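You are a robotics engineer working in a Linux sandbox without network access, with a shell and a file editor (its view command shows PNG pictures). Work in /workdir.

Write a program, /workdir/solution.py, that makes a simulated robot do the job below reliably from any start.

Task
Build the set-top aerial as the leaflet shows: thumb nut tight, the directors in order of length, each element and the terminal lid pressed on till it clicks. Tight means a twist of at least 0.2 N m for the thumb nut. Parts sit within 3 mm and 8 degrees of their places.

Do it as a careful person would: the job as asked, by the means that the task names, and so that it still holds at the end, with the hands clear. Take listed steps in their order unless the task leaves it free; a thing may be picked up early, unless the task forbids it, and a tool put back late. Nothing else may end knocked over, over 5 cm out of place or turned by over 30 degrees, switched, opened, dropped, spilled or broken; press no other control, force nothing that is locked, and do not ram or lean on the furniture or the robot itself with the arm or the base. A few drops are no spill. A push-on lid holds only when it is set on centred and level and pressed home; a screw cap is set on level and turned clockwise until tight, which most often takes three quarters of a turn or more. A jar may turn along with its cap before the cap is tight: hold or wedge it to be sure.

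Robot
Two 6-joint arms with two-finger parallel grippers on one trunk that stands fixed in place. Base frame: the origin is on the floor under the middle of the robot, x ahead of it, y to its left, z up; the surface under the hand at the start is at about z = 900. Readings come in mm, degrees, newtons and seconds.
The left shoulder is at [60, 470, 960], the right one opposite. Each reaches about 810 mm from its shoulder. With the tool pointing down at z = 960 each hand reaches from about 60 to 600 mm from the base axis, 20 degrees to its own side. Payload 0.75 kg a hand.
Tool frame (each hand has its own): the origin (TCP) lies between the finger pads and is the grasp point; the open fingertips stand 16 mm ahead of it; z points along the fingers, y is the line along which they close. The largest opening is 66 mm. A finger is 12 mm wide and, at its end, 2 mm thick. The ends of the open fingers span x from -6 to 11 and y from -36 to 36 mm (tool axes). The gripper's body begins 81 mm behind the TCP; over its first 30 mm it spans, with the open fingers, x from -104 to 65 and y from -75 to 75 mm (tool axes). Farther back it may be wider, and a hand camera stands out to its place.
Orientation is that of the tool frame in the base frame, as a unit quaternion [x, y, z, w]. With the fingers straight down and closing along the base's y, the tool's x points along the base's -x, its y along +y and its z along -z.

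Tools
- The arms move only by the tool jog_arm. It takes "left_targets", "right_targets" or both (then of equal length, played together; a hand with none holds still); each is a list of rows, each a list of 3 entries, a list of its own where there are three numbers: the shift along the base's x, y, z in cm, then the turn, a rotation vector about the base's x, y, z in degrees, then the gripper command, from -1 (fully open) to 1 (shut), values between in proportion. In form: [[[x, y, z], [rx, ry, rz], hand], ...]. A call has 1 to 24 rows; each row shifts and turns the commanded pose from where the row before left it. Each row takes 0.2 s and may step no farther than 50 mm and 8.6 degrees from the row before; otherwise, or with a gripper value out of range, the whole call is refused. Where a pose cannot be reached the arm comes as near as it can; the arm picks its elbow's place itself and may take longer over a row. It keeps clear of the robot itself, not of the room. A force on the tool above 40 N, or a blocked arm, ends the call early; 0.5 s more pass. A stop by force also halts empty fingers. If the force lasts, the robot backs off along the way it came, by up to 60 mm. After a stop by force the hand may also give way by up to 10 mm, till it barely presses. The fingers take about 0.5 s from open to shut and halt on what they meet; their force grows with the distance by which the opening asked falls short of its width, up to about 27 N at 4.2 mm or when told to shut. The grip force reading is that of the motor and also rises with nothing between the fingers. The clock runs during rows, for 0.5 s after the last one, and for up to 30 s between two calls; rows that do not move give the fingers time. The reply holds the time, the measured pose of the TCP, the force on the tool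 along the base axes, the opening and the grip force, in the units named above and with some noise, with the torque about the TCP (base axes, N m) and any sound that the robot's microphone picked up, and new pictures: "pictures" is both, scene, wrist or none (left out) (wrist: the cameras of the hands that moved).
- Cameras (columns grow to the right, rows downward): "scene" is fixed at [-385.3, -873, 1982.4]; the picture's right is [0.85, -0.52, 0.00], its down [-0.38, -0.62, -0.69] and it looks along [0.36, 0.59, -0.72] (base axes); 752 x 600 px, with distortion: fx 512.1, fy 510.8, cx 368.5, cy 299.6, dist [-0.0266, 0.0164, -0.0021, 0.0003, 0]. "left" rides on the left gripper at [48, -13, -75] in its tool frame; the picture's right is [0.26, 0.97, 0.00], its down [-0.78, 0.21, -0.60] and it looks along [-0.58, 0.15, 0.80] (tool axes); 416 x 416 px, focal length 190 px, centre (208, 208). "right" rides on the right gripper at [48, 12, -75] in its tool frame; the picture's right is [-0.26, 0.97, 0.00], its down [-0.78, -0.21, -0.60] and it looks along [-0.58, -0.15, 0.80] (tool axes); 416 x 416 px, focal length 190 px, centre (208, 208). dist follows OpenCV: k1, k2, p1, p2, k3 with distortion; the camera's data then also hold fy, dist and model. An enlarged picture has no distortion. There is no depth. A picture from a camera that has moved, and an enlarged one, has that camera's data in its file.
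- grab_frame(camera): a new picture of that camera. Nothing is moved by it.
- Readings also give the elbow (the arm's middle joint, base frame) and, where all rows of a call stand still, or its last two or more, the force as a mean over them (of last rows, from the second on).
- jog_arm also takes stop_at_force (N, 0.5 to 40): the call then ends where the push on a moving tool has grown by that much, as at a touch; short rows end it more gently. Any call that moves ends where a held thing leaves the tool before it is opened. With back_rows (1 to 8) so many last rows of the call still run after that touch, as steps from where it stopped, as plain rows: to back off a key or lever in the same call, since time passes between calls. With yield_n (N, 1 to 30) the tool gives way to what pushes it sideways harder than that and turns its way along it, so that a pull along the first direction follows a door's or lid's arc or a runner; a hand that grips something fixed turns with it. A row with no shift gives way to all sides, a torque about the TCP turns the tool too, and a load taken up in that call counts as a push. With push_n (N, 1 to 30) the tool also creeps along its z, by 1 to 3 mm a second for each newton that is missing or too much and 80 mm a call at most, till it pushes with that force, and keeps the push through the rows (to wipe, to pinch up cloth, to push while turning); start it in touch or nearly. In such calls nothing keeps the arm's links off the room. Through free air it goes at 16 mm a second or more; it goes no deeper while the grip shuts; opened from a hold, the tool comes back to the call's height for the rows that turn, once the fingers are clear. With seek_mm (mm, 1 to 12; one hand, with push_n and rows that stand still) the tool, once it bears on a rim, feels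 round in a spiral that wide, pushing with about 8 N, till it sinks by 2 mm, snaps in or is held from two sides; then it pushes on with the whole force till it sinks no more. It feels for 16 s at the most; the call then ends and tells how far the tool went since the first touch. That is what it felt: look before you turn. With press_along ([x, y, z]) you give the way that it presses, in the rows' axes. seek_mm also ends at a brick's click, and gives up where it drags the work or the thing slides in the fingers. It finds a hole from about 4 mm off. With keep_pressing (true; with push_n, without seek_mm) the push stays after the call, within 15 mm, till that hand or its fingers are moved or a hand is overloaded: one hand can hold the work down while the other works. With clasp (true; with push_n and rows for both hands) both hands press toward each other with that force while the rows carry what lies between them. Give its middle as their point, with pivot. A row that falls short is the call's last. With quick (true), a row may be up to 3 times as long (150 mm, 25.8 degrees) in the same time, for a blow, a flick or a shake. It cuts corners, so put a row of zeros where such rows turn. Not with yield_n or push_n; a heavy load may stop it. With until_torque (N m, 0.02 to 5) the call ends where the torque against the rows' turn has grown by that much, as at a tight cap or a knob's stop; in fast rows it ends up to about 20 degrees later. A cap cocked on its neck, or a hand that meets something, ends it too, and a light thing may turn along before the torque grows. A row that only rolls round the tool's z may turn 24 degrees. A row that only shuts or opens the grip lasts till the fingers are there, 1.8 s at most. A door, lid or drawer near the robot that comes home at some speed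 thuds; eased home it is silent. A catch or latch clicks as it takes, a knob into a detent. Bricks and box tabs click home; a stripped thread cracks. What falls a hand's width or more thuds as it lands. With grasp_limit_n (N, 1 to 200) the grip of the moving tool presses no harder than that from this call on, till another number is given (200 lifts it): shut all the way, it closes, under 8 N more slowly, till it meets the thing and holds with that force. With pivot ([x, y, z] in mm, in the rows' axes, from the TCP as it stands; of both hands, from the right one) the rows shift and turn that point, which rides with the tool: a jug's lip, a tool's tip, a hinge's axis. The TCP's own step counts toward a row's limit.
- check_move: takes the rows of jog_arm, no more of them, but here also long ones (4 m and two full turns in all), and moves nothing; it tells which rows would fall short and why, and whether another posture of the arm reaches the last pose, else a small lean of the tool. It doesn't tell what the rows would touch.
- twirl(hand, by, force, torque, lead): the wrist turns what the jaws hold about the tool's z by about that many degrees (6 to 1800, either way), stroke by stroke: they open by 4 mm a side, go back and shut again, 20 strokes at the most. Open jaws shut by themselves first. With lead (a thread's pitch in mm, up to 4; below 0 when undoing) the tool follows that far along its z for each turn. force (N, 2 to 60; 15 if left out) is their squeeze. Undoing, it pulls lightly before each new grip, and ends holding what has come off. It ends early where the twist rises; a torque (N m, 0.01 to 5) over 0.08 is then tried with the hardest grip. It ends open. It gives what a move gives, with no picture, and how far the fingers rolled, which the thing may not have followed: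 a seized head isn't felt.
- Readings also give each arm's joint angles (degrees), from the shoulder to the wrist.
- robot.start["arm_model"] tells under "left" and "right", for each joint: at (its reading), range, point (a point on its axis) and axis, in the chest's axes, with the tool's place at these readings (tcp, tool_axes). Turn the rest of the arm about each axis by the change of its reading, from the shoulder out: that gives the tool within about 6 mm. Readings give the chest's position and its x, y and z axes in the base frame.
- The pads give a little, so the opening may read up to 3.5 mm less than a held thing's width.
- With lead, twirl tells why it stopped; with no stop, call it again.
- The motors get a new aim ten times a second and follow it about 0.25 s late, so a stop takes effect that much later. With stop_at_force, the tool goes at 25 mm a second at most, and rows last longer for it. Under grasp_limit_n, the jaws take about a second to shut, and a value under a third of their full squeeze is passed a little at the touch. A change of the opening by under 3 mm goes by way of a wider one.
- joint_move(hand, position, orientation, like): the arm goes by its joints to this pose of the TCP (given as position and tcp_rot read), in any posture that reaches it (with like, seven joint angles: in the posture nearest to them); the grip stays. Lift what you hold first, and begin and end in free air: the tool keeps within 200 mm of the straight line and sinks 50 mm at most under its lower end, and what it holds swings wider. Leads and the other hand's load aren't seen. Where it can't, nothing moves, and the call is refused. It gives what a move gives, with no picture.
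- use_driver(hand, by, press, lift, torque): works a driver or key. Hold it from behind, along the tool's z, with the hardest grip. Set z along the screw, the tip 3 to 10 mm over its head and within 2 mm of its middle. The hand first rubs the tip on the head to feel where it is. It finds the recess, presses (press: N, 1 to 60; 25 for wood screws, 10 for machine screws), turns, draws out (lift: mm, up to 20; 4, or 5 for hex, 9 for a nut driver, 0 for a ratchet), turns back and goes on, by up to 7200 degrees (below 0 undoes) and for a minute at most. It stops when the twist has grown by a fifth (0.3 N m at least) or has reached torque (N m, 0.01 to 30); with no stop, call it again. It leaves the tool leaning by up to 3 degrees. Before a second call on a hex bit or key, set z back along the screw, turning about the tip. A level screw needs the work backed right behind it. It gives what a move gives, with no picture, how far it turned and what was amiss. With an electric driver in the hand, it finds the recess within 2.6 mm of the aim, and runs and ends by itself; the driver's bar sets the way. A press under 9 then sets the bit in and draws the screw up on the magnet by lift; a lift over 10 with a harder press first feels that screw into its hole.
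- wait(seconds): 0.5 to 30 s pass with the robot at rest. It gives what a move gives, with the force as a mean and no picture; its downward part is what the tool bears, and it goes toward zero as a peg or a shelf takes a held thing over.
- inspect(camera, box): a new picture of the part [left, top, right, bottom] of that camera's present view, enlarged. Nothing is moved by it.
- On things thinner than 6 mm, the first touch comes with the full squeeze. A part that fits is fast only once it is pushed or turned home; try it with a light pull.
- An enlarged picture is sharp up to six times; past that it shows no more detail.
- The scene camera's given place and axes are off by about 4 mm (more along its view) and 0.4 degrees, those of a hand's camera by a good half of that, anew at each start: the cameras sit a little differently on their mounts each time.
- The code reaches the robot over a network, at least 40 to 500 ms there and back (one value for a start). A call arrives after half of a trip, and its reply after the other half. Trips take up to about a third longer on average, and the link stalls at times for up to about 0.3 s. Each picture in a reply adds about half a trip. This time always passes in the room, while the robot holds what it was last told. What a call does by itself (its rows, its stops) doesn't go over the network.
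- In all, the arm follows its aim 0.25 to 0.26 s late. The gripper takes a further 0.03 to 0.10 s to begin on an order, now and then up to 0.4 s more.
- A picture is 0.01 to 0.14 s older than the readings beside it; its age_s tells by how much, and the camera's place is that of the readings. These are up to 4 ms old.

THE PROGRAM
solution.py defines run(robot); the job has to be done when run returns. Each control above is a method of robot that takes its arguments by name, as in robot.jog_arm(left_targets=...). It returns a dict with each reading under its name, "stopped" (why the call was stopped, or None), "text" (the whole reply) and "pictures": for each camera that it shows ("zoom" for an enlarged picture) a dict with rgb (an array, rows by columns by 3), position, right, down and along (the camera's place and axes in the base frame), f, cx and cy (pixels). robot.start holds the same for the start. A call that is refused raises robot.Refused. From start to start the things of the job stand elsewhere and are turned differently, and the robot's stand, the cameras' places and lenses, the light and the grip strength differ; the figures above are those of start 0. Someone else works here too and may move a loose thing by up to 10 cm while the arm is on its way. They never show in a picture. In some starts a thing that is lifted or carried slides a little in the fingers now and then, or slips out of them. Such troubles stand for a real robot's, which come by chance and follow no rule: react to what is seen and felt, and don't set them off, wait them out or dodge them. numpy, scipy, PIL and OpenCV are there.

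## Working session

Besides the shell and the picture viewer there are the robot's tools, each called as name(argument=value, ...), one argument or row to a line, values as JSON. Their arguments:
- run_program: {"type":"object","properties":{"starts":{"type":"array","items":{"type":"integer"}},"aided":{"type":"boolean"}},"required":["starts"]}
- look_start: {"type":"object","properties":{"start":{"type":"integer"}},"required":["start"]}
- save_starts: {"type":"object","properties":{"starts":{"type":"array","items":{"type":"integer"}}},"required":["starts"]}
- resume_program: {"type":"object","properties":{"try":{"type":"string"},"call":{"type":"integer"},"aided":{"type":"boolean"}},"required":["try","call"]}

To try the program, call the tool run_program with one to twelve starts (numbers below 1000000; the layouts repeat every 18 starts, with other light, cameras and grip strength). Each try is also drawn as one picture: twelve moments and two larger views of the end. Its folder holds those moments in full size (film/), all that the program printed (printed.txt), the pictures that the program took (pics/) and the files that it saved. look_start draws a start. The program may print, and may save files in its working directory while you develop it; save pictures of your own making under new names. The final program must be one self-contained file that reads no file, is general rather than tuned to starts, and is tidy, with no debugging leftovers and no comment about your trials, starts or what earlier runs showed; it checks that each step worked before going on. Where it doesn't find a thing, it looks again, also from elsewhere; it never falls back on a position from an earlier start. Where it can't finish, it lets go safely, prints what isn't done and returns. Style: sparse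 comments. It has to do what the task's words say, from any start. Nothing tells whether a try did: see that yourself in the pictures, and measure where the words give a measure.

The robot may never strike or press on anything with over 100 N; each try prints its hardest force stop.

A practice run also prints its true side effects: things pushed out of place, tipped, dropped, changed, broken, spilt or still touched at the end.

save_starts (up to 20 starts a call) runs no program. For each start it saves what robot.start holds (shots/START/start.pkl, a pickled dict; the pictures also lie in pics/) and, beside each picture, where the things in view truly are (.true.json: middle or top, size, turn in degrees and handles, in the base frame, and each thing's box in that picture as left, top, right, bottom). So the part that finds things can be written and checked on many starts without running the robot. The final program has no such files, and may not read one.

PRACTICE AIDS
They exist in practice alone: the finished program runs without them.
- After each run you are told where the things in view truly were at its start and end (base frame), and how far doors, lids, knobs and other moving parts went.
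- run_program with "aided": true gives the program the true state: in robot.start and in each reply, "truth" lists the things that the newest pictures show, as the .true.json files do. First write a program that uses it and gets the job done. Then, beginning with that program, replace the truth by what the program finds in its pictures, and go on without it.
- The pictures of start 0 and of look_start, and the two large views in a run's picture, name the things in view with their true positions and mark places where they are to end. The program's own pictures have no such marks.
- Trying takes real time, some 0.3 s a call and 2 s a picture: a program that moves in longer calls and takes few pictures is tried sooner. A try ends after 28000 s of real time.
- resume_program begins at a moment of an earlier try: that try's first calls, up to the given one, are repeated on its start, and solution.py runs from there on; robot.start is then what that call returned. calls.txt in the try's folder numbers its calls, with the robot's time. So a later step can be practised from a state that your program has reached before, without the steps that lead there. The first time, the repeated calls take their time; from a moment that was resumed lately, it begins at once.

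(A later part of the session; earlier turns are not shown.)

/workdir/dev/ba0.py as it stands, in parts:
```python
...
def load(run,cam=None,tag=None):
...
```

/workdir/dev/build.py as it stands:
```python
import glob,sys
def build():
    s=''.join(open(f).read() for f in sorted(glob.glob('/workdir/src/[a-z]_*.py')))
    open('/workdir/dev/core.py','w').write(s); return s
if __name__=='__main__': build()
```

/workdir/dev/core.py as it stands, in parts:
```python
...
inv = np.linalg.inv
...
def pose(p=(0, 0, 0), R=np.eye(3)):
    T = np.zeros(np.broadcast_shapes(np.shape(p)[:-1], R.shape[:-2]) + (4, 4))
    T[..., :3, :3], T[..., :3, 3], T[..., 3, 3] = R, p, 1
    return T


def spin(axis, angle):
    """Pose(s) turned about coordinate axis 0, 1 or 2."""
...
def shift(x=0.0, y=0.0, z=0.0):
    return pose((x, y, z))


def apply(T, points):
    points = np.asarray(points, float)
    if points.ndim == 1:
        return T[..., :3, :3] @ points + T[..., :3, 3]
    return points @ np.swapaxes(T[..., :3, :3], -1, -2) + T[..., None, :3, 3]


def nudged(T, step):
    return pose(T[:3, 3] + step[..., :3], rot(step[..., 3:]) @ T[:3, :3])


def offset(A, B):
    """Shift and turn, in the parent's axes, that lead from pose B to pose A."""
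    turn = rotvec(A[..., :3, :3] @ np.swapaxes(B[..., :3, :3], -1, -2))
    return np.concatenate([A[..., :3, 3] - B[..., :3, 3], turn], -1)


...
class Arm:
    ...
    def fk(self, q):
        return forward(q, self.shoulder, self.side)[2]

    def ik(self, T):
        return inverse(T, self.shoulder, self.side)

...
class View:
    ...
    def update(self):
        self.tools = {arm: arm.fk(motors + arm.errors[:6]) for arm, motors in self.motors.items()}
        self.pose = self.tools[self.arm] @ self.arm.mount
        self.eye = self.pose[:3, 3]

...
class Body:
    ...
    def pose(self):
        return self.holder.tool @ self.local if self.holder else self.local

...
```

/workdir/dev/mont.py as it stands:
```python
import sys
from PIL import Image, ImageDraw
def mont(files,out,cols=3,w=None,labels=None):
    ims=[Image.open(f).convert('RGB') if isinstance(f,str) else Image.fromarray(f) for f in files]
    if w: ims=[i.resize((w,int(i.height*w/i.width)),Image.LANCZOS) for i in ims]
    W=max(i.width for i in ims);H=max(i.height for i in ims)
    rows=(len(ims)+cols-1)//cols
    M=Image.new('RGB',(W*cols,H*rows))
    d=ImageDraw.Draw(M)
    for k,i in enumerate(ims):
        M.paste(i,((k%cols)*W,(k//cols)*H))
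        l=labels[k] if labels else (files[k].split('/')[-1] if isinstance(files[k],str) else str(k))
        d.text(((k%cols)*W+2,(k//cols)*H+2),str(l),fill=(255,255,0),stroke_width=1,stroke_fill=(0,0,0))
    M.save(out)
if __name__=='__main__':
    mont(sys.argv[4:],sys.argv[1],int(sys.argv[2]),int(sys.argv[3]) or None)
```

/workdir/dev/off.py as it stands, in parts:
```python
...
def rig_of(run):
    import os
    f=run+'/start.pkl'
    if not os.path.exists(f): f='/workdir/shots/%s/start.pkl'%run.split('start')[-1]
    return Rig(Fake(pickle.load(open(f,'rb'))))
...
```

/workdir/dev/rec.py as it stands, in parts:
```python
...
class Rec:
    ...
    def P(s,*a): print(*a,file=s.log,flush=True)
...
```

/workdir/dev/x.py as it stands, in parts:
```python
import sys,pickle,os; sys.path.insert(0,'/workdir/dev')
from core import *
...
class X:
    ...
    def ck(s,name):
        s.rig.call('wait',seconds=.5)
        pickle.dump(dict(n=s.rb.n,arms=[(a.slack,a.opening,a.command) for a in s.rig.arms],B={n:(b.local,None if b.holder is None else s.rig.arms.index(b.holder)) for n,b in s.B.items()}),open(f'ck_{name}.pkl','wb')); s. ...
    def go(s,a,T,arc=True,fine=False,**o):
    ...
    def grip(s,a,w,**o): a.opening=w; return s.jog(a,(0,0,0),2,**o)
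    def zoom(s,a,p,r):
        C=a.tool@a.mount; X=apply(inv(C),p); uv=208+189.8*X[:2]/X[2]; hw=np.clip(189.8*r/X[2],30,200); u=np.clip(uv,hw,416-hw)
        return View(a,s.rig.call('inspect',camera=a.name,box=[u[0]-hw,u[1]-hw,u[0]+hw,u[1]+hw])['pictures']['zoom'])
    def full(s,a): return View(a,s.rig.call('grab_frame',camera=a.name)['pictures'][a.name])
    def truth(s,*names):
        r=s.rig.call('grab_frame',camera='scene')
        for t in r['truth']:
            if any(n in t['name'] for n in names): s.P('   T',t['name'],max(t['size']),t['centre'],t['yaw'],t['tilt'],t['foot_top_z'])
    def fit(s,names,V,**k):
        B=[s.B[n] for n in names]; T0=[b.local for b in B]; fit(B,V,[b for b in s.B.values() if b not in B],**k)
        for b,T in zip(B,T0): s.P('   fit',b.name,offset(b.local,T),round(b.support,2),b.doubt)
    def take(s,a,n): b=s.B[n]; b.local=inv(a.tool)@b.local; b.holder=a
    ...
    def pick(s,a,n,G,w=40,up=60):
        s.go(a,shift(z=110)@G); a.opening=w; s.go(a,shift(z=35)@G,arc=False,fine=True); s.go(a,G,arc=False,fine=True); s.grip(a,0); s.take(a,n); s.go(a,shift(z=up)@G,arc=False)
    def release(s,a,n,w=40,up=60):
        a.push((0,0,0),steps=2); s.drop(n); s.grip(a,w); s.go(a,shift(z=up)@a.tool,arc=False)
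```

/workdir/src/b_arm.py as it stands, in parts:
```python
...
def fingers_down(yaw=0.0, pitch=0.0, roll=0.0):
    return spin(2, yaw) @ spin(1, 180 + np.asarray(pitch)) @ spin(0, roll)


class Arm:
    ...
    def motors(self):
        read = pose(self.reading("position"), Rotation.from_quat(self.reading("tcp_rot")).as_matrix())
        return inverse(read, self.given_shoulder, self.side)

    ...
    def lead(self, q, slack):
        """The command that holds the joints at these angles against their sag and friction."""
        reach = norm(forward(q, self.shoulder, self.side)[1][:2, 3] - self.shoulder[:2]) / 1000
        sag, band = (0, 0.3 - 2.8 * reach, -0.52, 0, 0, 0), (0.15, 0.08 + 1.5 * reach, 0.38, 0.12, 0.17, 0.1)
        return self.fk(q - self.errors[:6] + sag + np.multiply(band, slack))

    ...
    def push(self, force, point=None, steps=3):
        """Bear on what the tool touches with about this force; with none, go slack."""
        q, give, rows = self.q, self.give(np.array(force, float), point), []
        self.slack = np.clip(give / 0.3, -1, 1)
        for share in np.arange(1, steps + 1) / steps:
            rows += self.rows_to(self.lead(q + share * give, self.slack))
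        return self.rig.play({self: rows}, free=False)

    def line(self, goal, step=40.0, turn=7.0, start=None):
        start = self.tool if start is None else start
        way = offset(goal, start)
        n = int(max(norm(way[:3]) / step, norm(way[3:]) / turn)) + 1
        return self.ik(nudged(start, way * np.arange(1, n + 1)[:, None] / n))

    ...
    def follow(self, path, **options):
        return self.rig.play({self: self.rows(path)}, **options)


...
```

View /workdir/tmp/a.png

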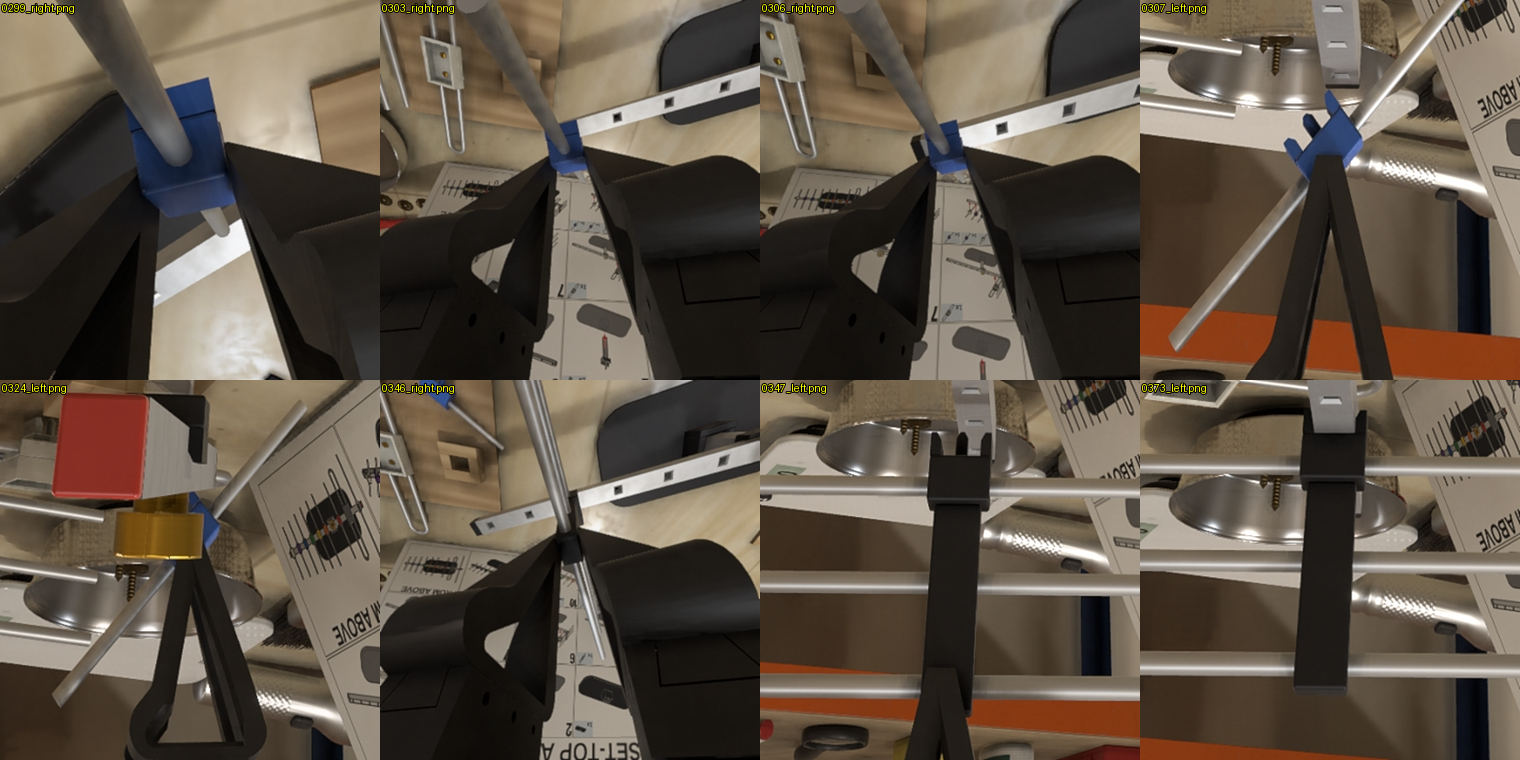

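```bash
cd /workdir; cat > solution.py <<'E'
import sys; sys.path.insert(0,'/workdir/dev')
from x import *
def run(robot):
    x=X(robot,0,('019_start0','blue')); R,L,B=x.R,x.L,x.B
    B['blue'].local=shift(413,-472,915)
    def put(n,host,seat,turns=(0,180)):
        def goal(h): return max([B[host].local@seat@shift(z=h)@spin(2,t)@inv(B[n].local) for t in turns],key=lambda T:-abs(np.nan_to_num(R.ik(shift(-40,-40,-20)@T)[5])))
        x.go(R,shift(-40,-60,0)@goal(50)); V=[x.full(R),x.zoom(L,apply(B[host].local,seat[:3,3]),90)]; x.fit([host],V); x.go(R,goal(22),arc=False); V+=[x.full(R),x.zoom(L,B[n].middle,50)]; x.fit([host,n],V)
        x.go(R,goal(14),arc=False,fine=True)
        x.ck('above'+n)
        for h in(8,3): R.follow(R.line(goal(h),step=4),free=False); x.P(offset(R.tool,goal(0)))
        for f in (2,4,6,8,10,13,16,20,25):
            r=R.push((0,0,-f)); x.P(f,offset(R.tool,goal(0))); x.truth('foot','boom',n)
            if r.get('heard') or offset(R.tool,goal(0))[2]<-12: break
        x.zoom(L,B[n].middle,40)
        R.push((0,0,0)); R.follow(R.line(goal(0),step=4),free=False)
        x.release(R,n,55,20); x.truth(n,'boom'); x.zoom(L,B[n].middle,40); x.go(R,shift(-40,-60,40)@R.tool,arc=False)
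    x.go(L,shift(0,80,50)@L.tool)
    x.go(R,shift(470,-520,1100)@fingers_down(0)); x.fit(['dipole'],[x.full(R)])
    G=B['dipole'].local@shift(z=23)@fingers_down(90)@shift(-3); x.pick(R,'dipole',G,w=55,up=160); x.fit(['dipole'],[x.full(R),x.zoom(R,B['dipole'].middle,40)])
    put('dipole','boom',shift(-148,0,15))
    x.ck('dipole')
    x.go(R,shift(400,-560,1100)@fingers_down(90))
    G=pose(B['lid'].local[:3,3])@spin(2,-7)@shift(z=2)@fingers_down(90,-15)@shift(-3,0,-14); x.P(G)
    R.opening=55; x.go(R,G@shift(z=-60)); x.go(R,G,arc=False,fine=True); x.grip(R,0); x.take(R,'lid'); x.go(R,G@shift(z=-190),arc=False); x.fit(['lid'],[x.full(R),x.zoom(R,B['lid'].middle,40)])
    x.ck('lidheld')
E
```

```text
(no output)
```

resume_program(
  try="019_start0",
  call=332,
  aided=true,
)

```text
start 0: the program ran to its end; ended at 542 s after 52 calls; force stops 0; side effects: water bottle was pushed out of place; ae lid is still touched; water bottle/cap is still touched; picture: runs/020_start0/film.png
truly, at the start (base frame, mm): aerial foot middle [491.0, -126.0, 923.0], turned -93.0 degrees; mast middle [380.0, -294.0, 963.0], turned 172.0 degrees; boom middle [275.0, -155.0, 907.0], turned -90.0 degrees; thumb nut middle [405.0, -381.0, 907.0], turned 74.0 degrees; reflector middle [405.0, -600.0, 954.0], turned -90.0 degrees; dipole middle [482.0, -547.0, 923.0], turned -95.0 degrees; director middle [425.0, 161.0, 926.0], turned -86.0 degrees; director middle [417.0, 269.0, 926.0], turned -86.0 degrees; director middle [484.0, 90.0, 919.0], turned -85.0 degrees; director middle [422.0, 197.0, 926.0], turned -86.0 degrees; director middle [281.0, 69.0, 926.0], turned 3.0 degrees; director middle [420.0, 233.0, 926.0], turned -86.0 degrees; director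 middle [243.0, 50.0, 911.0], turned -177.0 degrees; terminal lid middle [397.0, -667.0, 908.0], turned 173.0 degrees; director board middle [425.0, 161.0, 912.0], turned -86.0 degrees; fittings board middle [405.0, -520.0, 915.0], turned -90.0 degrees
truly, at the end (base frame, mm): aerial foot middle [407.0, -159.0, 923.0], turned -65.0 degrees; mast middle [408.0, -159.0, 975.0], turned -65.0 degrees; boom middle [428.0, -204.0, 1016.0], turned -65.0 degrees; thumb nut middle [408.0, -159.0, 1030.0], turned 36.0 degrees; reflector middle [411.0, -609.0, 957.0], turned -93.0 degrees; dipole middle [367.0, -70.0, 1031.0], turned -65.0 degrees; director middle [425.0, 161.0, 926.0], turned -86.0 degrees; director middle [417.0, 269.0, 926.0], turned -86.0 degrees; director middle [484.0, 90.0, 919.0], turned -85.0 degrees; director middle [422.0, 197.0, 926.0], turned -86.0 degrees; director middle [347.0, -409.0, 909.0], turned -93.0 degrees; director middle [420.0, 233.0, 926.0], turned -86.0 degrees; director middle [243.0, 50.0, 911.0], turned -177.0 degrees; terminal lid middle [384.0, -711.0, 1075.0], turned 170.0 degrees; water bottle middle [440.0, -768.0, 1075.0], turned -89.0 degrees; lid middle [438.0, -786.0, 1177.0], turned -89.0 degrees
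```

```bash
cd /workdir; dev/lg | grep -v -E '^ e |^ err|w(3[4-9]|40|5.)\..*/0|director 1[^5]|board|923.0. -6..0 0' | cut -c1-250
```

```text
 fit dipole [-0.55 0.58 1.84 2.05 1.39 -0.31] 0.64 [0.94 0.87 2.7 1.92 1.27 0.33]
#343 R [485.3 -550.5 940.5] F[6.0 -1.3 0.3] w31.7/27.3 
#344 R [486.9 -550.7 1099.4] F[-8.2 2.0 -5.8] w31.7/27.5 
 fit dipole [ 0.21 0.72 1.48 1.7 -1.39 -0.72] 0.65 [0.45 0.45 0.47 0.94 0.6 0.18]
#347 R [322.5 -128.6 1100.4] F[6.3 7.2 3.4] w31.7/26.7 
 fit boom [ 1.09 0.1 -0.36 -0.8 2.31 0.05] 0.68 [0.49 0.97 0.57 0.46 1. 0.08]
#350 R [369.3 -69.0 1068.1] F[-7.8 -8.5 -4.6] w31.7/26.6 
 fit boom [-0.26 0.4 0.26 -0.09 0.22 -0. ] 0.64 [0.28 0.39 0.28 0.29 0.64 0.05]
 fit dipole [-0.01 -0.4 0.72 1.34 0.44 0.68] 0.5 [0.27 0.37 0.26 0.57 0.17 0.14]
#353 R [368.7 -68.4 1062.2] F[8.8 11.8 4.3] w31.7/26.6 
CK abovedipole 354
#355 R [369.5 -67.9 1056.5] F[8.3 10.4 4.8] w31.7/27.0 
[ 0.48 -0.53 7.68 0.02 0.01 0.29]
#356 R [370.2 -67.6 1055.1] F[6.5 7.8 3.3] w31.7/27.2 
[ 1.19 -0.24 6.28 -0.05 -0.24 0.28]
#357 R [369.1 -67.5 1053.1] F[-4.5 -6.0 -1.8] w31.7/27.0 
2 [ 0.09 -0.14 4.32 -0.5 0.24 0.42]
 T boom 464.0 [429.0, -206.0, 1015.0] -66.0 1 [1002.0, 1027.0]
 T dipole 230.0 [368.0, -72.0, 1036.0] -65.0 1 [1019.0, 1054.0]
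#359 R [366.7 -66.3 1047.1] F[-6.6 -7.2 -2.0] w31.7/27.1 
4 [-2.28 1.06 -1.6 -1.37 0.98 0.69]
 T boom 464.0 [428.0, -204.0, 1016.0] -65.0 0 [1007.0, 1024.0]
 T dipole 230.0 [365.0, -70.0, 1030.0] -64.0 1 [1014.0, 1046.0]
#361 R [365.4 -64.8 1045.2] F[1.9 3.1 8.3] w31.7/26.7 ['heard: snap']
6 [-3.55 2.56 -3.48 -1.8 0.85 1.63]
 T boom 464.0 [428.0, -202.0, 1016.0] -64.0 1 [1005.0, 1027.0]
 T dipole 230.0 [364.0, -69.0, 1028.0] -64.0 0 [1012.0, 1044.0]
#364 R [366.4 -66.3 1049.2] F[-5.4 -6.7 -5.2] w31.7/27.0 
#365 R [369.7 -67.5 1049.3] F[6.0 10.4 4.9] w31.7/26.7 
#366 R [369.6 -67.6 1055.4] F[-6.7 -8.5 -5.4] w31.7/26.9 ['heard: pop']
 T boom 464.0 [428.0, -204.0, 1016.0] -65.0 0 [1008.0, 1023.0]
 T dipole 230.0 [367.0, -70.0, 1031.0] -65.0 0 [1015.0, 1046.0]
CK dipole 372
[[ -0.12 -0.99 0.03 395.65]
 [ -0.96 0.12 0.26 -670.03]
 [ -0.26 0. -0.97 922.48]
 [ 0. 0. 0. 1. ]]
#380 R [395.1 -672.3 920.8] F[5.9 -2.8 17.0] w33.1/26.8 
#381 R [382.3 -716.5 1087.4] F[-6.6 6.0 -8.6] w33.1/27.2 
 fit lid [-1.54 0.03 0.18 1.19 0.41 -0.02] 0.55 [0.43 0.39 0.61 1.03 0.77 0.42]
CK lidheld 384
```

```bash
cd /workdir; cat > tmp/an.py <<'E'
import sys; sys.path.insert(0,'dev')
from off import *
rig=rig_of('runs/010_start0'); a=rig.arms[1]; C=None
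for run,hi in(('018',301),('019',332),('020',370)):
  f=open(f'runs/{run}_start0/calls.pkl','rb')
  while 1:
    try: n,name,k,r=pickle.load(f)
    except EOFError: break
    if n>hi: break
    q0=a.motors; rig.state.update(r)
    if 'right_targets' not in k: continue
    if r['stopped']: C=a.fk(a.motors); continue
    if C is None: continue
    for row in k['right_targets']: C=nudged(C,np.r_[np.array(row[0])*10,row[1]])
    if n>345 or n in(273,286,292,302,334,336,340): print(n,a.motors.round(0),(a.motors-q0).round(1),(a.ik(C)-a.motors),a.ik(a.lead(a.motors,0))[1:3]-a.motors[1:3],r['right_contact_force'])
E
python tmp/an.py
```

```text
273 [ 16. -15.  92.  -0. 101.  15.] [-25.3 -27.6  23.1  -1.    4.2 -16.7] [-0.73 -0.37  0.79 -0.05  0.21  0.53] [-0.47 -0.52] [4.5, 1.4, 1.9]
292 [63. 29. 53.  0. 97. 62.] [-1.1 13.1 -5.7  0.4 -7.7 68.1] [-0.63 -0.55  0.58  1.03 -0.28  1.  ] [-1.08 -0.52] [-2.6, -6.4, -2.4]
302 [  8.  31.  36.   2. 117. -15.] [-55.3  -4.6   7.6   2.6   2.8 -77.8] [ 0.25 -2.22  1.78 -0.8  -0.4   0.44] [-1.05 -0.52] [2.1, 0.3, -1.5]
334 [ -7.  11.  68.  -0. 100.  -7.] [-13.  -10.8  14.7  -4.2  -3.7   6.2] [-0.14 -1.8   1.11 -0.48 -0.31  1.39] [-0.86 -0.52] [8.7, -0.9, 4.1]
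336 [-16.  18.  68.  11.  99.  -9.] [-8.9  6.3  0.2 11.4 -1.  -1.4] [-0.1   0.5  -0.27 -0.33  0.23  0.52] [-0.95 -0.52] [-4.6, 1.9, -1.8]
340 [-16.  21.  85.  11.  80. -13.] [-0.2  1.7  4.6  0.6 -5.9 -0.8] [-0.28  0.64 -0.47 -0.49  0.46  1.07] [-0.96 -0.52] [0.7, -1.0, 3.1]
347 [52. 12. 67.  2. 96. 28.] [ 67.5  -9.1  12.5 -10.3 -13.7  35. ] [-0.11 -1.97  1.75  0.08 -0.54  1.15] [-0.86 -0.52] [6.3, 7.2, 3.4]
350 [ 51.  32.  42.   3. 104.  28.] [ -0.4  20.1 -25.3   1.2   7.3  -0.2] [-0.34 -0.62  0.79  0.48  0.15  1.49] [-1.09 -0.52] [-7.8, -8.5, -4.6]
353 [ 51.  31.  45.   4. 101.  28.] [-0.4 -1.2  3.2  1.4 -2.6 -0.1] [-0.28 -2.01  0.96  0.39  0.09  0.77] [-1.09 -0.52] [8.8, 11.8, 4.3]
355 [ 51.  31.  46.   4. 100.  27.] [-0.  -0.2  1.6 -0.1 -1.4 -1. ] [ 0.07 -2.    0.86  0.11  0.15  1.15] [-1.09 -0.52] [8.3, 10.4, 4.8]
356 [51. 31. 47.  4. 99. 27.] [ 0.1 -0.   0.3 -0.2 -0.4 -0. ] [ 0.07 -2.27  2.02  0.34 -0.63  1.28] [-1.09 -0.52] [6.5, 7.8, 3.3]
357 [ 51.  31.  46.   4. 100.  27.] [ 0.1  0.4 -0.3  0.1  0.6 -0. ] [-0.19 -0.7   1.1  -0.05 -0.23  0.89] [-1.1  -0.52] [-4.5, -6.0, -1.8]
359 [ 51.  32.  46.   4. 101.  27.] [ 0.3  0.7 -0.   0.   0.5  0.1] [-0.4  -0.53  1.14 -0.21 -0.12  0.83] [-1.11 -0.52] [-6.6, -7.2, -2.0]
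361 [ 52.  32.  46.   4. 101.  26.] [ 0.4  0.3 -0.2 -0.4  0.2 -0.7] [-0.47  0.05  1.48  0.03  0.13  1.55] [-1.11 -0.52] [1.9, 3.1, 8.3]
364 [ 51.  32.  46.   3. 101.  26.] [-0.1 -0.1 -0.6 -0.1  0.5 -0.1] [ 0.03 -1.04  1.09  0.37 -0.26  1.02] [-1.11 -0.52] [-5.4, -6.7, -5.2]
365 [51. 31. 48.  4. 99. 27.] [-0.7 -1.2  2.   0.7 -2.2  1.1] [-0.15 -2.59  2.02  0.24 -0.9   0.82] [-1.1  -0.52] [6.0, 10.4, 4.9]
366 [ 51.  31.  46.   4. 100.  27.] [-0.   0.  -1.2  0.   0.9 -0. ] [-0.11 -1.14  1.66  0.21 -0.57  0.91] [-1.09 -0.52] [-6.7, -8.5, -5.4]
367 [ 51.  31.  46.   4. 100.  27.] [-0.  -0.   0.   0.2  0.  -0. ] [-0.07 -1.11  1.65  0.05 -0.6   0.92] [-1.09 -0.52] [1.8, 1.4, 1.8]
368 [ 51.  32.  40.   4. 105.  27.] [ 0.   1.6 -6.8  0.1  5.1  0.2] [-0.14 -0.18 -0.07  0.39  0.5   1.24] [-1.09 -0.52] [-6.3, -7.5, -5.7]
```

```bash
cd /workdir && ls . src dev && wc -l src/* dev/*.py && cat src/a_geom.py src/b_arm.py
```

```text
.:
dev
pics
runs
shots
solution.py
src
start0
tmp

dev:
__pycache__
anch.py
ba0.py
base0.py
build.py
cad.py
cal0.py
cmds.py
col.py
core.py
dims.py
gt.py
lay.py
lg
mont.py
off.py
rec.py
t1.py
t2.py
t_cal.py
t_find.py
x.py

src:
__pycache__
a_geom.py
b_arm.py
c_view.py
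d_shape.py
e_parts.py
f_fit.py
g_calib.py
h_find.py
      0 src/__pycache__
    122 src/a_geom.py
    155 src/b_arm.py
    103 src/c_view.py
     95 src/d_shape.py
     48 src/e_parts.py
    139 src/f_fit.py
    130 src/g_calib.py
    122 src/h_find.py
     32 dev/anch.py
     69 dev/ba0.py
     55 dev/base0.py
      5 dev/build.py
     28 dev/cad.py
     43 dev/cal0.py
     12 dev/cmds.py
     25 dev/col.py
    914 dev/core.py
     49 dev/dims.py
     17 dev/gt.py
     19 dev/lay.py
     16 dev/mont.py
     64 dev/off.py
     25 dev/rec.py
     11 dev/t1.py
     13 dev/t2.py
     21 dev/t_cal.py
     21 dev/t_find.py
     65 dev/x.py
   2418 totalwc: src/__pycache__: Is a directory
```

```bash
cd /workdir && cat src/c_view.py src/d_shape.py src/e_parts.py
```

```text
# ---------------------------------------------------------------- pictures

PAD = np.array([(-1.6, 0, 16), (8.6, 0, 16), (-12.8, 3.05, -15), (14.2, 3.05, -15), (0, 6, -15)])
FINGER = np.array([(-1.6, 0, 16), (8.6, 0, 16), (-1.6, 2, 16), (8.6, 2, 16)] + [
    (s * x, y, z) for s in (-1, 1) for x, y, z in [(21.5, 6.5, -50), (22, 26, -42), (22, 29, -55), (17, 8, -72), (17, 27, -72)]])
TONE_AXES = np.float32([(1 / 3, 1 / 3, 1 / 3), (1, 0, -1), (-0.5, 1, -0.5)])
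PAINTS = {  # usual tone, and how far it varies
    "red": (-0.6, 0.55, -0.31, 0.75, 0.25, 0.12), "orange": (-0.45, 0.72, -0.04, 0.7, 0.33, 0.08),
    "yellow": (-0.4, 0.74, 0.27, 0.7, 0.33, 0.13), "green": (-0.6, -0.25, 0.36, 0.75, 0.22, 0.18),
    "blue": (-0.5, -0.87, -0.11, 0.7, 0.4, 0.09), "purple": (-0.5, -0.36, -0.4, 0.7, 0.18, 0.18),
    "white": (-0.05, -0.17, -0.03, 0.7, 0.07, 0.05), "metal": (0.05, -0.22, -0.04, 0.7, 0.1, 0.05),
    "grey": (-0.35, -0.24, -0.045, 0.4, 0.08, 0.05), "slate": (-0.95, -0.24, -0.05, 0.45, 0.1, 0.06),
    "black": (-1.3, -0.19, -0.04, 0.6, 0.14, 0.06), "brass": (-0.35, 0.72, 0.21, 0.8, 0.35, 0.12),
    "tube": (-0.25, -0.08, -0.02, 0.5, 0.17, 0.05), "wood": (-0.2, 0.08, -0.01, 0.7, 0.12, 0.05)}


def contrast(a, b):
    return np.sqrt((a - b) ** 2 @ np.float32([1, 4, 4]))


def likeness(tone, paint):
    return 1 / (1 + np.sum(((tone - paint[..., :3]) / paint[..., 3:]) ** 2, -1) ** 2)


def both_fingers(corners, opening):
    return [(corners + (0, opening / 2, 0)) * (1, side, 1) for side in (-1, 1)]


class View:
    """A hand camera's picture. Its pose follows the arm's calibration."""

    def __init__(self, arm, picture):
        self.arm, self.rgb, self.f = arm, picture["rgb"], picture["f"]
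        self.centre = np.array([picture["cx"], picture["cy"]])
        self.size = np.array(self.rgb.shape[1::-1])
        self.motors = {a: a.motors for a in arm.rig.arms}
        self.motors[arm] = inverse(camera_pose(picture) @ inv(arm.given_mount), arm.given_shoulder, arm.side)
        self.widths = {a: a.width for a in arm.rig.arms}
        self.tones = {}
        self.update()
        self.mask_fingers(1.0 if arm.errors.any() else 4.0)

    def mask_fingers(self, margin):
        blocked = np.zeros(self.rgb.shape[:2], np.uint8)
        for corners in both_fingers(FINGER, self.widths[self.arm]):
            corners = (corners[:, None] + margin * np.r_[np.eye(3), -np.eye(3)]).reshape(-1, 3)
            self.paint(blocked, apply(self.tools[self.arm], corners))
        self.clear = blocked == 0

    def tone(self, uv, blur=0.5):
        """Logarithmic lightness, warmth and greenness, relative to the table's."""
        level = int(max(np.log2(blur) + 1, 0))
        if level not in self.tones:
            tone = np.log(self.rgb.astype(np.float32) + 25) @ TONE_AXES.T
            self.tones[level] = cv2.GaussianBlur(tone, (0, 0), 0.5 * 2 ** level)
        return sample(self.tones[level], uv) - self.arm.table_tone

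    def likeness(self, paints):
        self.tone(self.centre)
        tone = self.tones[0] - self.arm.table_tone
        for paint in map(tuple, paints):
            if paint not in self.tones:
                error = cv2.transform(tone, np.c_[np.eye(3), np.negative(paint[:3])] / np.array(paint[3:])[:, None])
                self.tones[paint] = (1 / (1 + cv2.transform(error * error, np.ones((1, 3))) ** 2)).astype(np.float16)
        return np.stack([self.tones[tuple(paint)] for paint in paints], -1)

    def update(self):
        self.tools = {arm: arm.fk(motors + arm.errors[:6]) for arm, motors in self.motors.items()}
        self.pose = self.tools[self.arm] @ self.arm.mount
        self.eye = self.pose[:3, 3]

    def depth(self, points):
        return (points - self.eye) @ self.pose[:3, 2]

    def project(self, points):
        local = (points - self.eye) @ self.pose[:3, :3]
        return self.centre + self.f * local[..., :2] / np.maximum(local[..., 2:], 1.0)

    def local_rays(self, uv):
        xy = (uv - self.centre) / self.f
        return unit(np.concatenate([xy, np.ones_like(xy[..., :1])], -1))

    def rays(self, uv):
        return self.local_rays(uv) @ self.pose[:3, :3].T

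    def paint(self, mask, points, value=1):
        outline = cv2.convexHull(np.clip(self.project(points) - 0.5, -3e4, 3e4).astype(np.float32))
        cv2.fillConvexPoly(mask, np.round(outline * 4).astype(np.int32), value, shift=2)

    def sees(self, uv, border=2):
        inside = np.all((uv > border) & (uv < self.size - border), -1)
        cell = np.clip(uv, 0, self.size - 1).astype(int)
        return inside & self.clear[cell[..., 1], cell[..., 0]]


def sample(image, uv):
    """Bilinear reading of an image at continuous picture coordinates."""
    flat = (uv.reshape(-1, 2) - 0.5).astype(np.float32)
    grid = np.resize(flat, (len(flat) // 1024 + 1, 1024, 2))
    values = cv2.remap(image, grid, None, cv2.INTER_LINEAR, borderMode=cv2.BORDER_REPLICATE)
    return values.reshape((-1,) + image.shape[2:])[:len(flat)].reshape(uv.shape[:-1] + image.shape[2:])


# ---------------------------------------------------------------- shapes

CONTOUR, RIM, ROD, CREASE = 1.0, 0.9, 0.7, 0.4


def block(*sides):
    """Corners of a box; each side is a centred length or a span."""
    return np.array(list(itertools.product(*[(-s / 2, s / 2) if np.isscalar(s) else s for s in sides])), float)


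def ring(radius, count, *heights, start=0.0):
    turns = np.radians(start + np.arange(count) * 360 / count)
    return np.array([(radius * np.cos(t), radius * np.sin(t), z) for z in heights for t in turns])


def frame(width, depth, z, x=0.0):
    return np.array([(x + i * width / 2, j * depth / 2, z) for i, j in ((1, 1), (-1, 1), (-1, -1), (1, -1))])


def between(a, b, step):
    count = max(1, int(norm(b - a) / step + 0.47))
    return a + (b - a) * (np.arange(count)[:, None] + 0.5) / count


class Shape:
    """Convex solids (paint, corners, edge rounding), rods (paint, end, end, radius) and level rims of holes."""

    def __init__(self, solids, rods=(), rims=(), step=2.5):
        self.step, self.planes, self.corners, edges, skin = step, [], [], [], []
        for paint, corners, rounding in solids:
            hull = self.add_solid(paint, corners, skin)
            normals, creases = hull.equations[:, :3], {}
            for face, neighbours in enumerate(hull.neighbors):
                for other in neighbours[normals[neighbours] @ normals[face] < 0.995]:
                    creases[tuple(np.intersect1d(hull.simplices[face], hull.simplices[other]))] = normals[[face, other]]
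            for (i, j), (m, n) in sorted(creases.items()):
                inset = rounding * (m + n) / (1 + m @ n)
                edges += [(p - inset, unit(corners[j] - corners[i]), m, n, rounding, PAINTS[paint])
                          for p in between(corners[i], corners[j], step)]
        for paint, a, b, radius in rods:
            a, b = np.array(a, float), np.array(b, float)
            section = ring(radius, 8, 0) @ swing(EZ, b - a).T
            self.add_solid(paint, np.r_[a + section, b + section], skin)
            edges += [(p, unit(b - a), 0 * a, 0 * a, radius, PAINTS[paint]) for p in between(a, b, 1.5 * step)]
        for rim in rims:
            edges += [(p, unit(b - a), EZ, EZ, 0, PAINTS[solids[0][0]])
                      for a, b in zip(rim, np.roll(rim, 1, 0)) for p in between(a, b, 2)]
        self.planes, self.corners = np.array(self.planes), np.concatenate(self.corners)
        edges = [np.array(column, float) for column in zip(*edges)]
        self.edges = self.uncovered(edges, edges[4])
        self.skin, self.normals, self.paints = self.uncovered([np.concatenate(column) for column in zip(*skin)])
        self.low, self.high = self.corners.min(0), self.corners.max(0)

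    def add_solid(self, paint, corners, skin):
        hull, chance = ConvexHull(corners), np.random.default_rng(0)
        self.planes.append(np.resize(np.unique(hull.equations.round(5) + 0, axis=0), (26, 4)))
        self.corners.append(corners)
        triangles = corners[hull.simplices]
        areas = np.cumsum(norm(np.cross(triangles[:, 1] - triangles[:, 0], triangles[:, 2] - triangles[:, 0]))) / 2
        faces = np.searchsorted(areas, np.arange(0, areas[-1], 1.5 * self.step ** 2))
        points = np.einsum("nk,nki->ni", chance.dirichlet((1, 1, 1), len(faces)), triangles[faces])
        skin.append((points + 0.1 * hull.equations[faces, :3], hull.equations[faces, :3], [PAINTS[paint]] * len(faces)))
        return hull

    def uncovered(self, columns, depth=0):
        free = self.distance(columns[0]) > -0.05 - depth
        return [column[free] for column in columns]

    def heights(self, points):
        flat = self.planes.reshape(-1, 4)
        return (points @ flat[:, :3].T + flat[:, 3]).reshape(points.shape[:-1] + self.planes.shape[:2])

    def distance(self, points):
        return self.heights(points).max(-1).min(-1)

    def hides(self, points, eye, grow=-0.5):
        """Which lines of sight from the eye to the points cross the shape."""
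        start, end = self.heights(points) - grow, self.heights(eye) - grow
        cut = start / (start - end + 1e-9)
        enter = np.where(start > 0, np.where(end > 0, 2, cut), 0).max(-1)
        return (enter < np.where((end > 0) & (start <= 0), cut, 1).min(-1)).any(-1)

    def outline(self, eye):
        """Edge points as seen from the eye(s), their directions, and their kinds, which are also their weights."""
        points, along, m, n, radius, _ = self.edges
        sight = unit(eye[..., None, :] - points)
        a, b, bend = np.sum(m * sight, -1), np.sum(n * sight, -1), np.sum(m * n, -1)
        across = unit(np.cross(along, sight))
        outward = np.where(np.sum(across * (m + n), -1) < 0, -1, 1)[..., None]
        kind = np.select([norm(m) + 0 * a == 0, a * b <= 0, np.minimum(a, b) < 0.2, bend > 0.999, bend < 0.75],
                         [ROD, CONTOUR, 0, RIM, CREASE])
        bulge = np.select([kind[..., None] == ROD, kind[..., None] == CONTOUR], [sight, across * outward], unit(m + n))
        return points + radius[:, None] * bulge, along * outward, kind


# ---------------------------------------------------------------- the parts

STUD_HOLE = -50.0
DIRECTORS = {"red": 188, "orange": 179, "yellow": 170, "green": 161, "blue": 152, "purple": 143, "white": 134}
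HOLES = dict(zip(["reflector", "dipole", *DIRECTORS], (-210, -148, -92, -8, 36, 80, 124, 168, 211)))


def cheeks(paint, length=18, root=0.0, tip=-7.5):
    section = [(7.9, root), (11.9, root), (11.9, tip), (9.6, tip), (7.9, tip + 0.22 * (root - tip))]
    return [(paint, np.array([(x * length / 2, s * y, z) for x in (-1, 1) for y, z in section]), 0) for s in (-1, 1)]


def element(paint, height, solids, rods, rims=()):
    saddle = [(paint, block(18, 23.8, (0, height)), 1), *cheeks(paint)]
    return Shape(saddle + solids, [(paint, (0, 0, -9), (0, 0, 1), 2.25), *rods], rims)


def part_shapes():
    plate = np.array([p + (i * 98.4, j * 30.4, 0) for i in (-1, 1) for j in (-1, 1) for p in ring(31, 16, 2, 11.8)
                      if min(p[0] * i, p[1] * j) > -0.1])
    bend = np.array([(11 * np.cos(t), 101.5 + 11 * np.sin(t), 8.2) for t in np.linspace(0, np.pi, 5)])
    loop = np.r_[bend, bend * (-1, -1, 1)]
    shapes = {
        "foot": Shape([("slate", plate, 0), ("black", block(37.9, 31.8, (11.8, 46)), 0)],
                      rims=[frame(25.5, 19.6, 46)], step=4),
        "mast": Shape([("tube", block(19.6, 13.6, (0, 89)), 0), ("black", block(39.7, 23.8, (88, 94.7)), 0),
                       *cheeks("black", 39.7, 94.7, 103)], [("metal", (0, 0, 94), (0, 0, 126), 3)]),
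        "boom": Shape([("metal", block(449, 15, (0, 15)), 0), ("red", block((-231.7, -224.5), 15, (0, 15)), 0),
                       ("black", block((224.5, 231.7), 15, (0, 15)), 0)],
                      rims=[frame(9, 9, 15, STUD_HOLE)] + [frame(7.8, 7.8, 15, x) for x in HOLES.values()], step=4),
        "nut": Shape([("brass", ring(12.85, 12, 5.3, 15), 0), ("brass", ring(7.5, 12, 0, 6), 0)],
                     rims=[ring(3.5, 12, 15)], step=2),
        "reflector": element("black", 14, [("black", block(11.8, 17.6, (2, 70)), 1)],
                             [("metal", (0, -130, z), (0, 130, z), 3) for z in (7.3, 35.5, 63)]),
        "dipole": element("white", 6, [("white", block(32, 42, (4.6, 22)), 0)],
                          [("metal", a, b, 2.5) for a, b in zip(loop, np.roll(loop, 1, 0))], [frame(27.5, 37.4, 22)]),
        "lid": Shape([("grey", block(33.8, 43.8, (0, 10)), 1.5), ("grey", block(27, 36.5, (-6, 1)), 0)]),
        "director board": Shape([("wood", block(250, 200, (0, 8)), 0), ("wood", block(244, 14, (8, 24)), 0)],
                                rims=[frame(6, 6, 24, 36 * i) for i in range(-3, 4)], step=4.5),
        "fittings board": Shape([("wood", block(200, 280, (0, 8)), 0), ("wood", block((0, 98), 14, (8, 24)), 0),
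                                 ("wood", block((-83, -37), (55, 95), (8, 30)), 0)],
                                rims=[frame(21, 15, 30, -60) + 75 * EY], step=4.5),
    }
    for paint, length in DIRECTORS.items():
        shapes[paint] = element(paint, 14, [], [("metal", (0, -length / 2, 7), (0, length / 2, 7), 2.5)])
    return shapes
```

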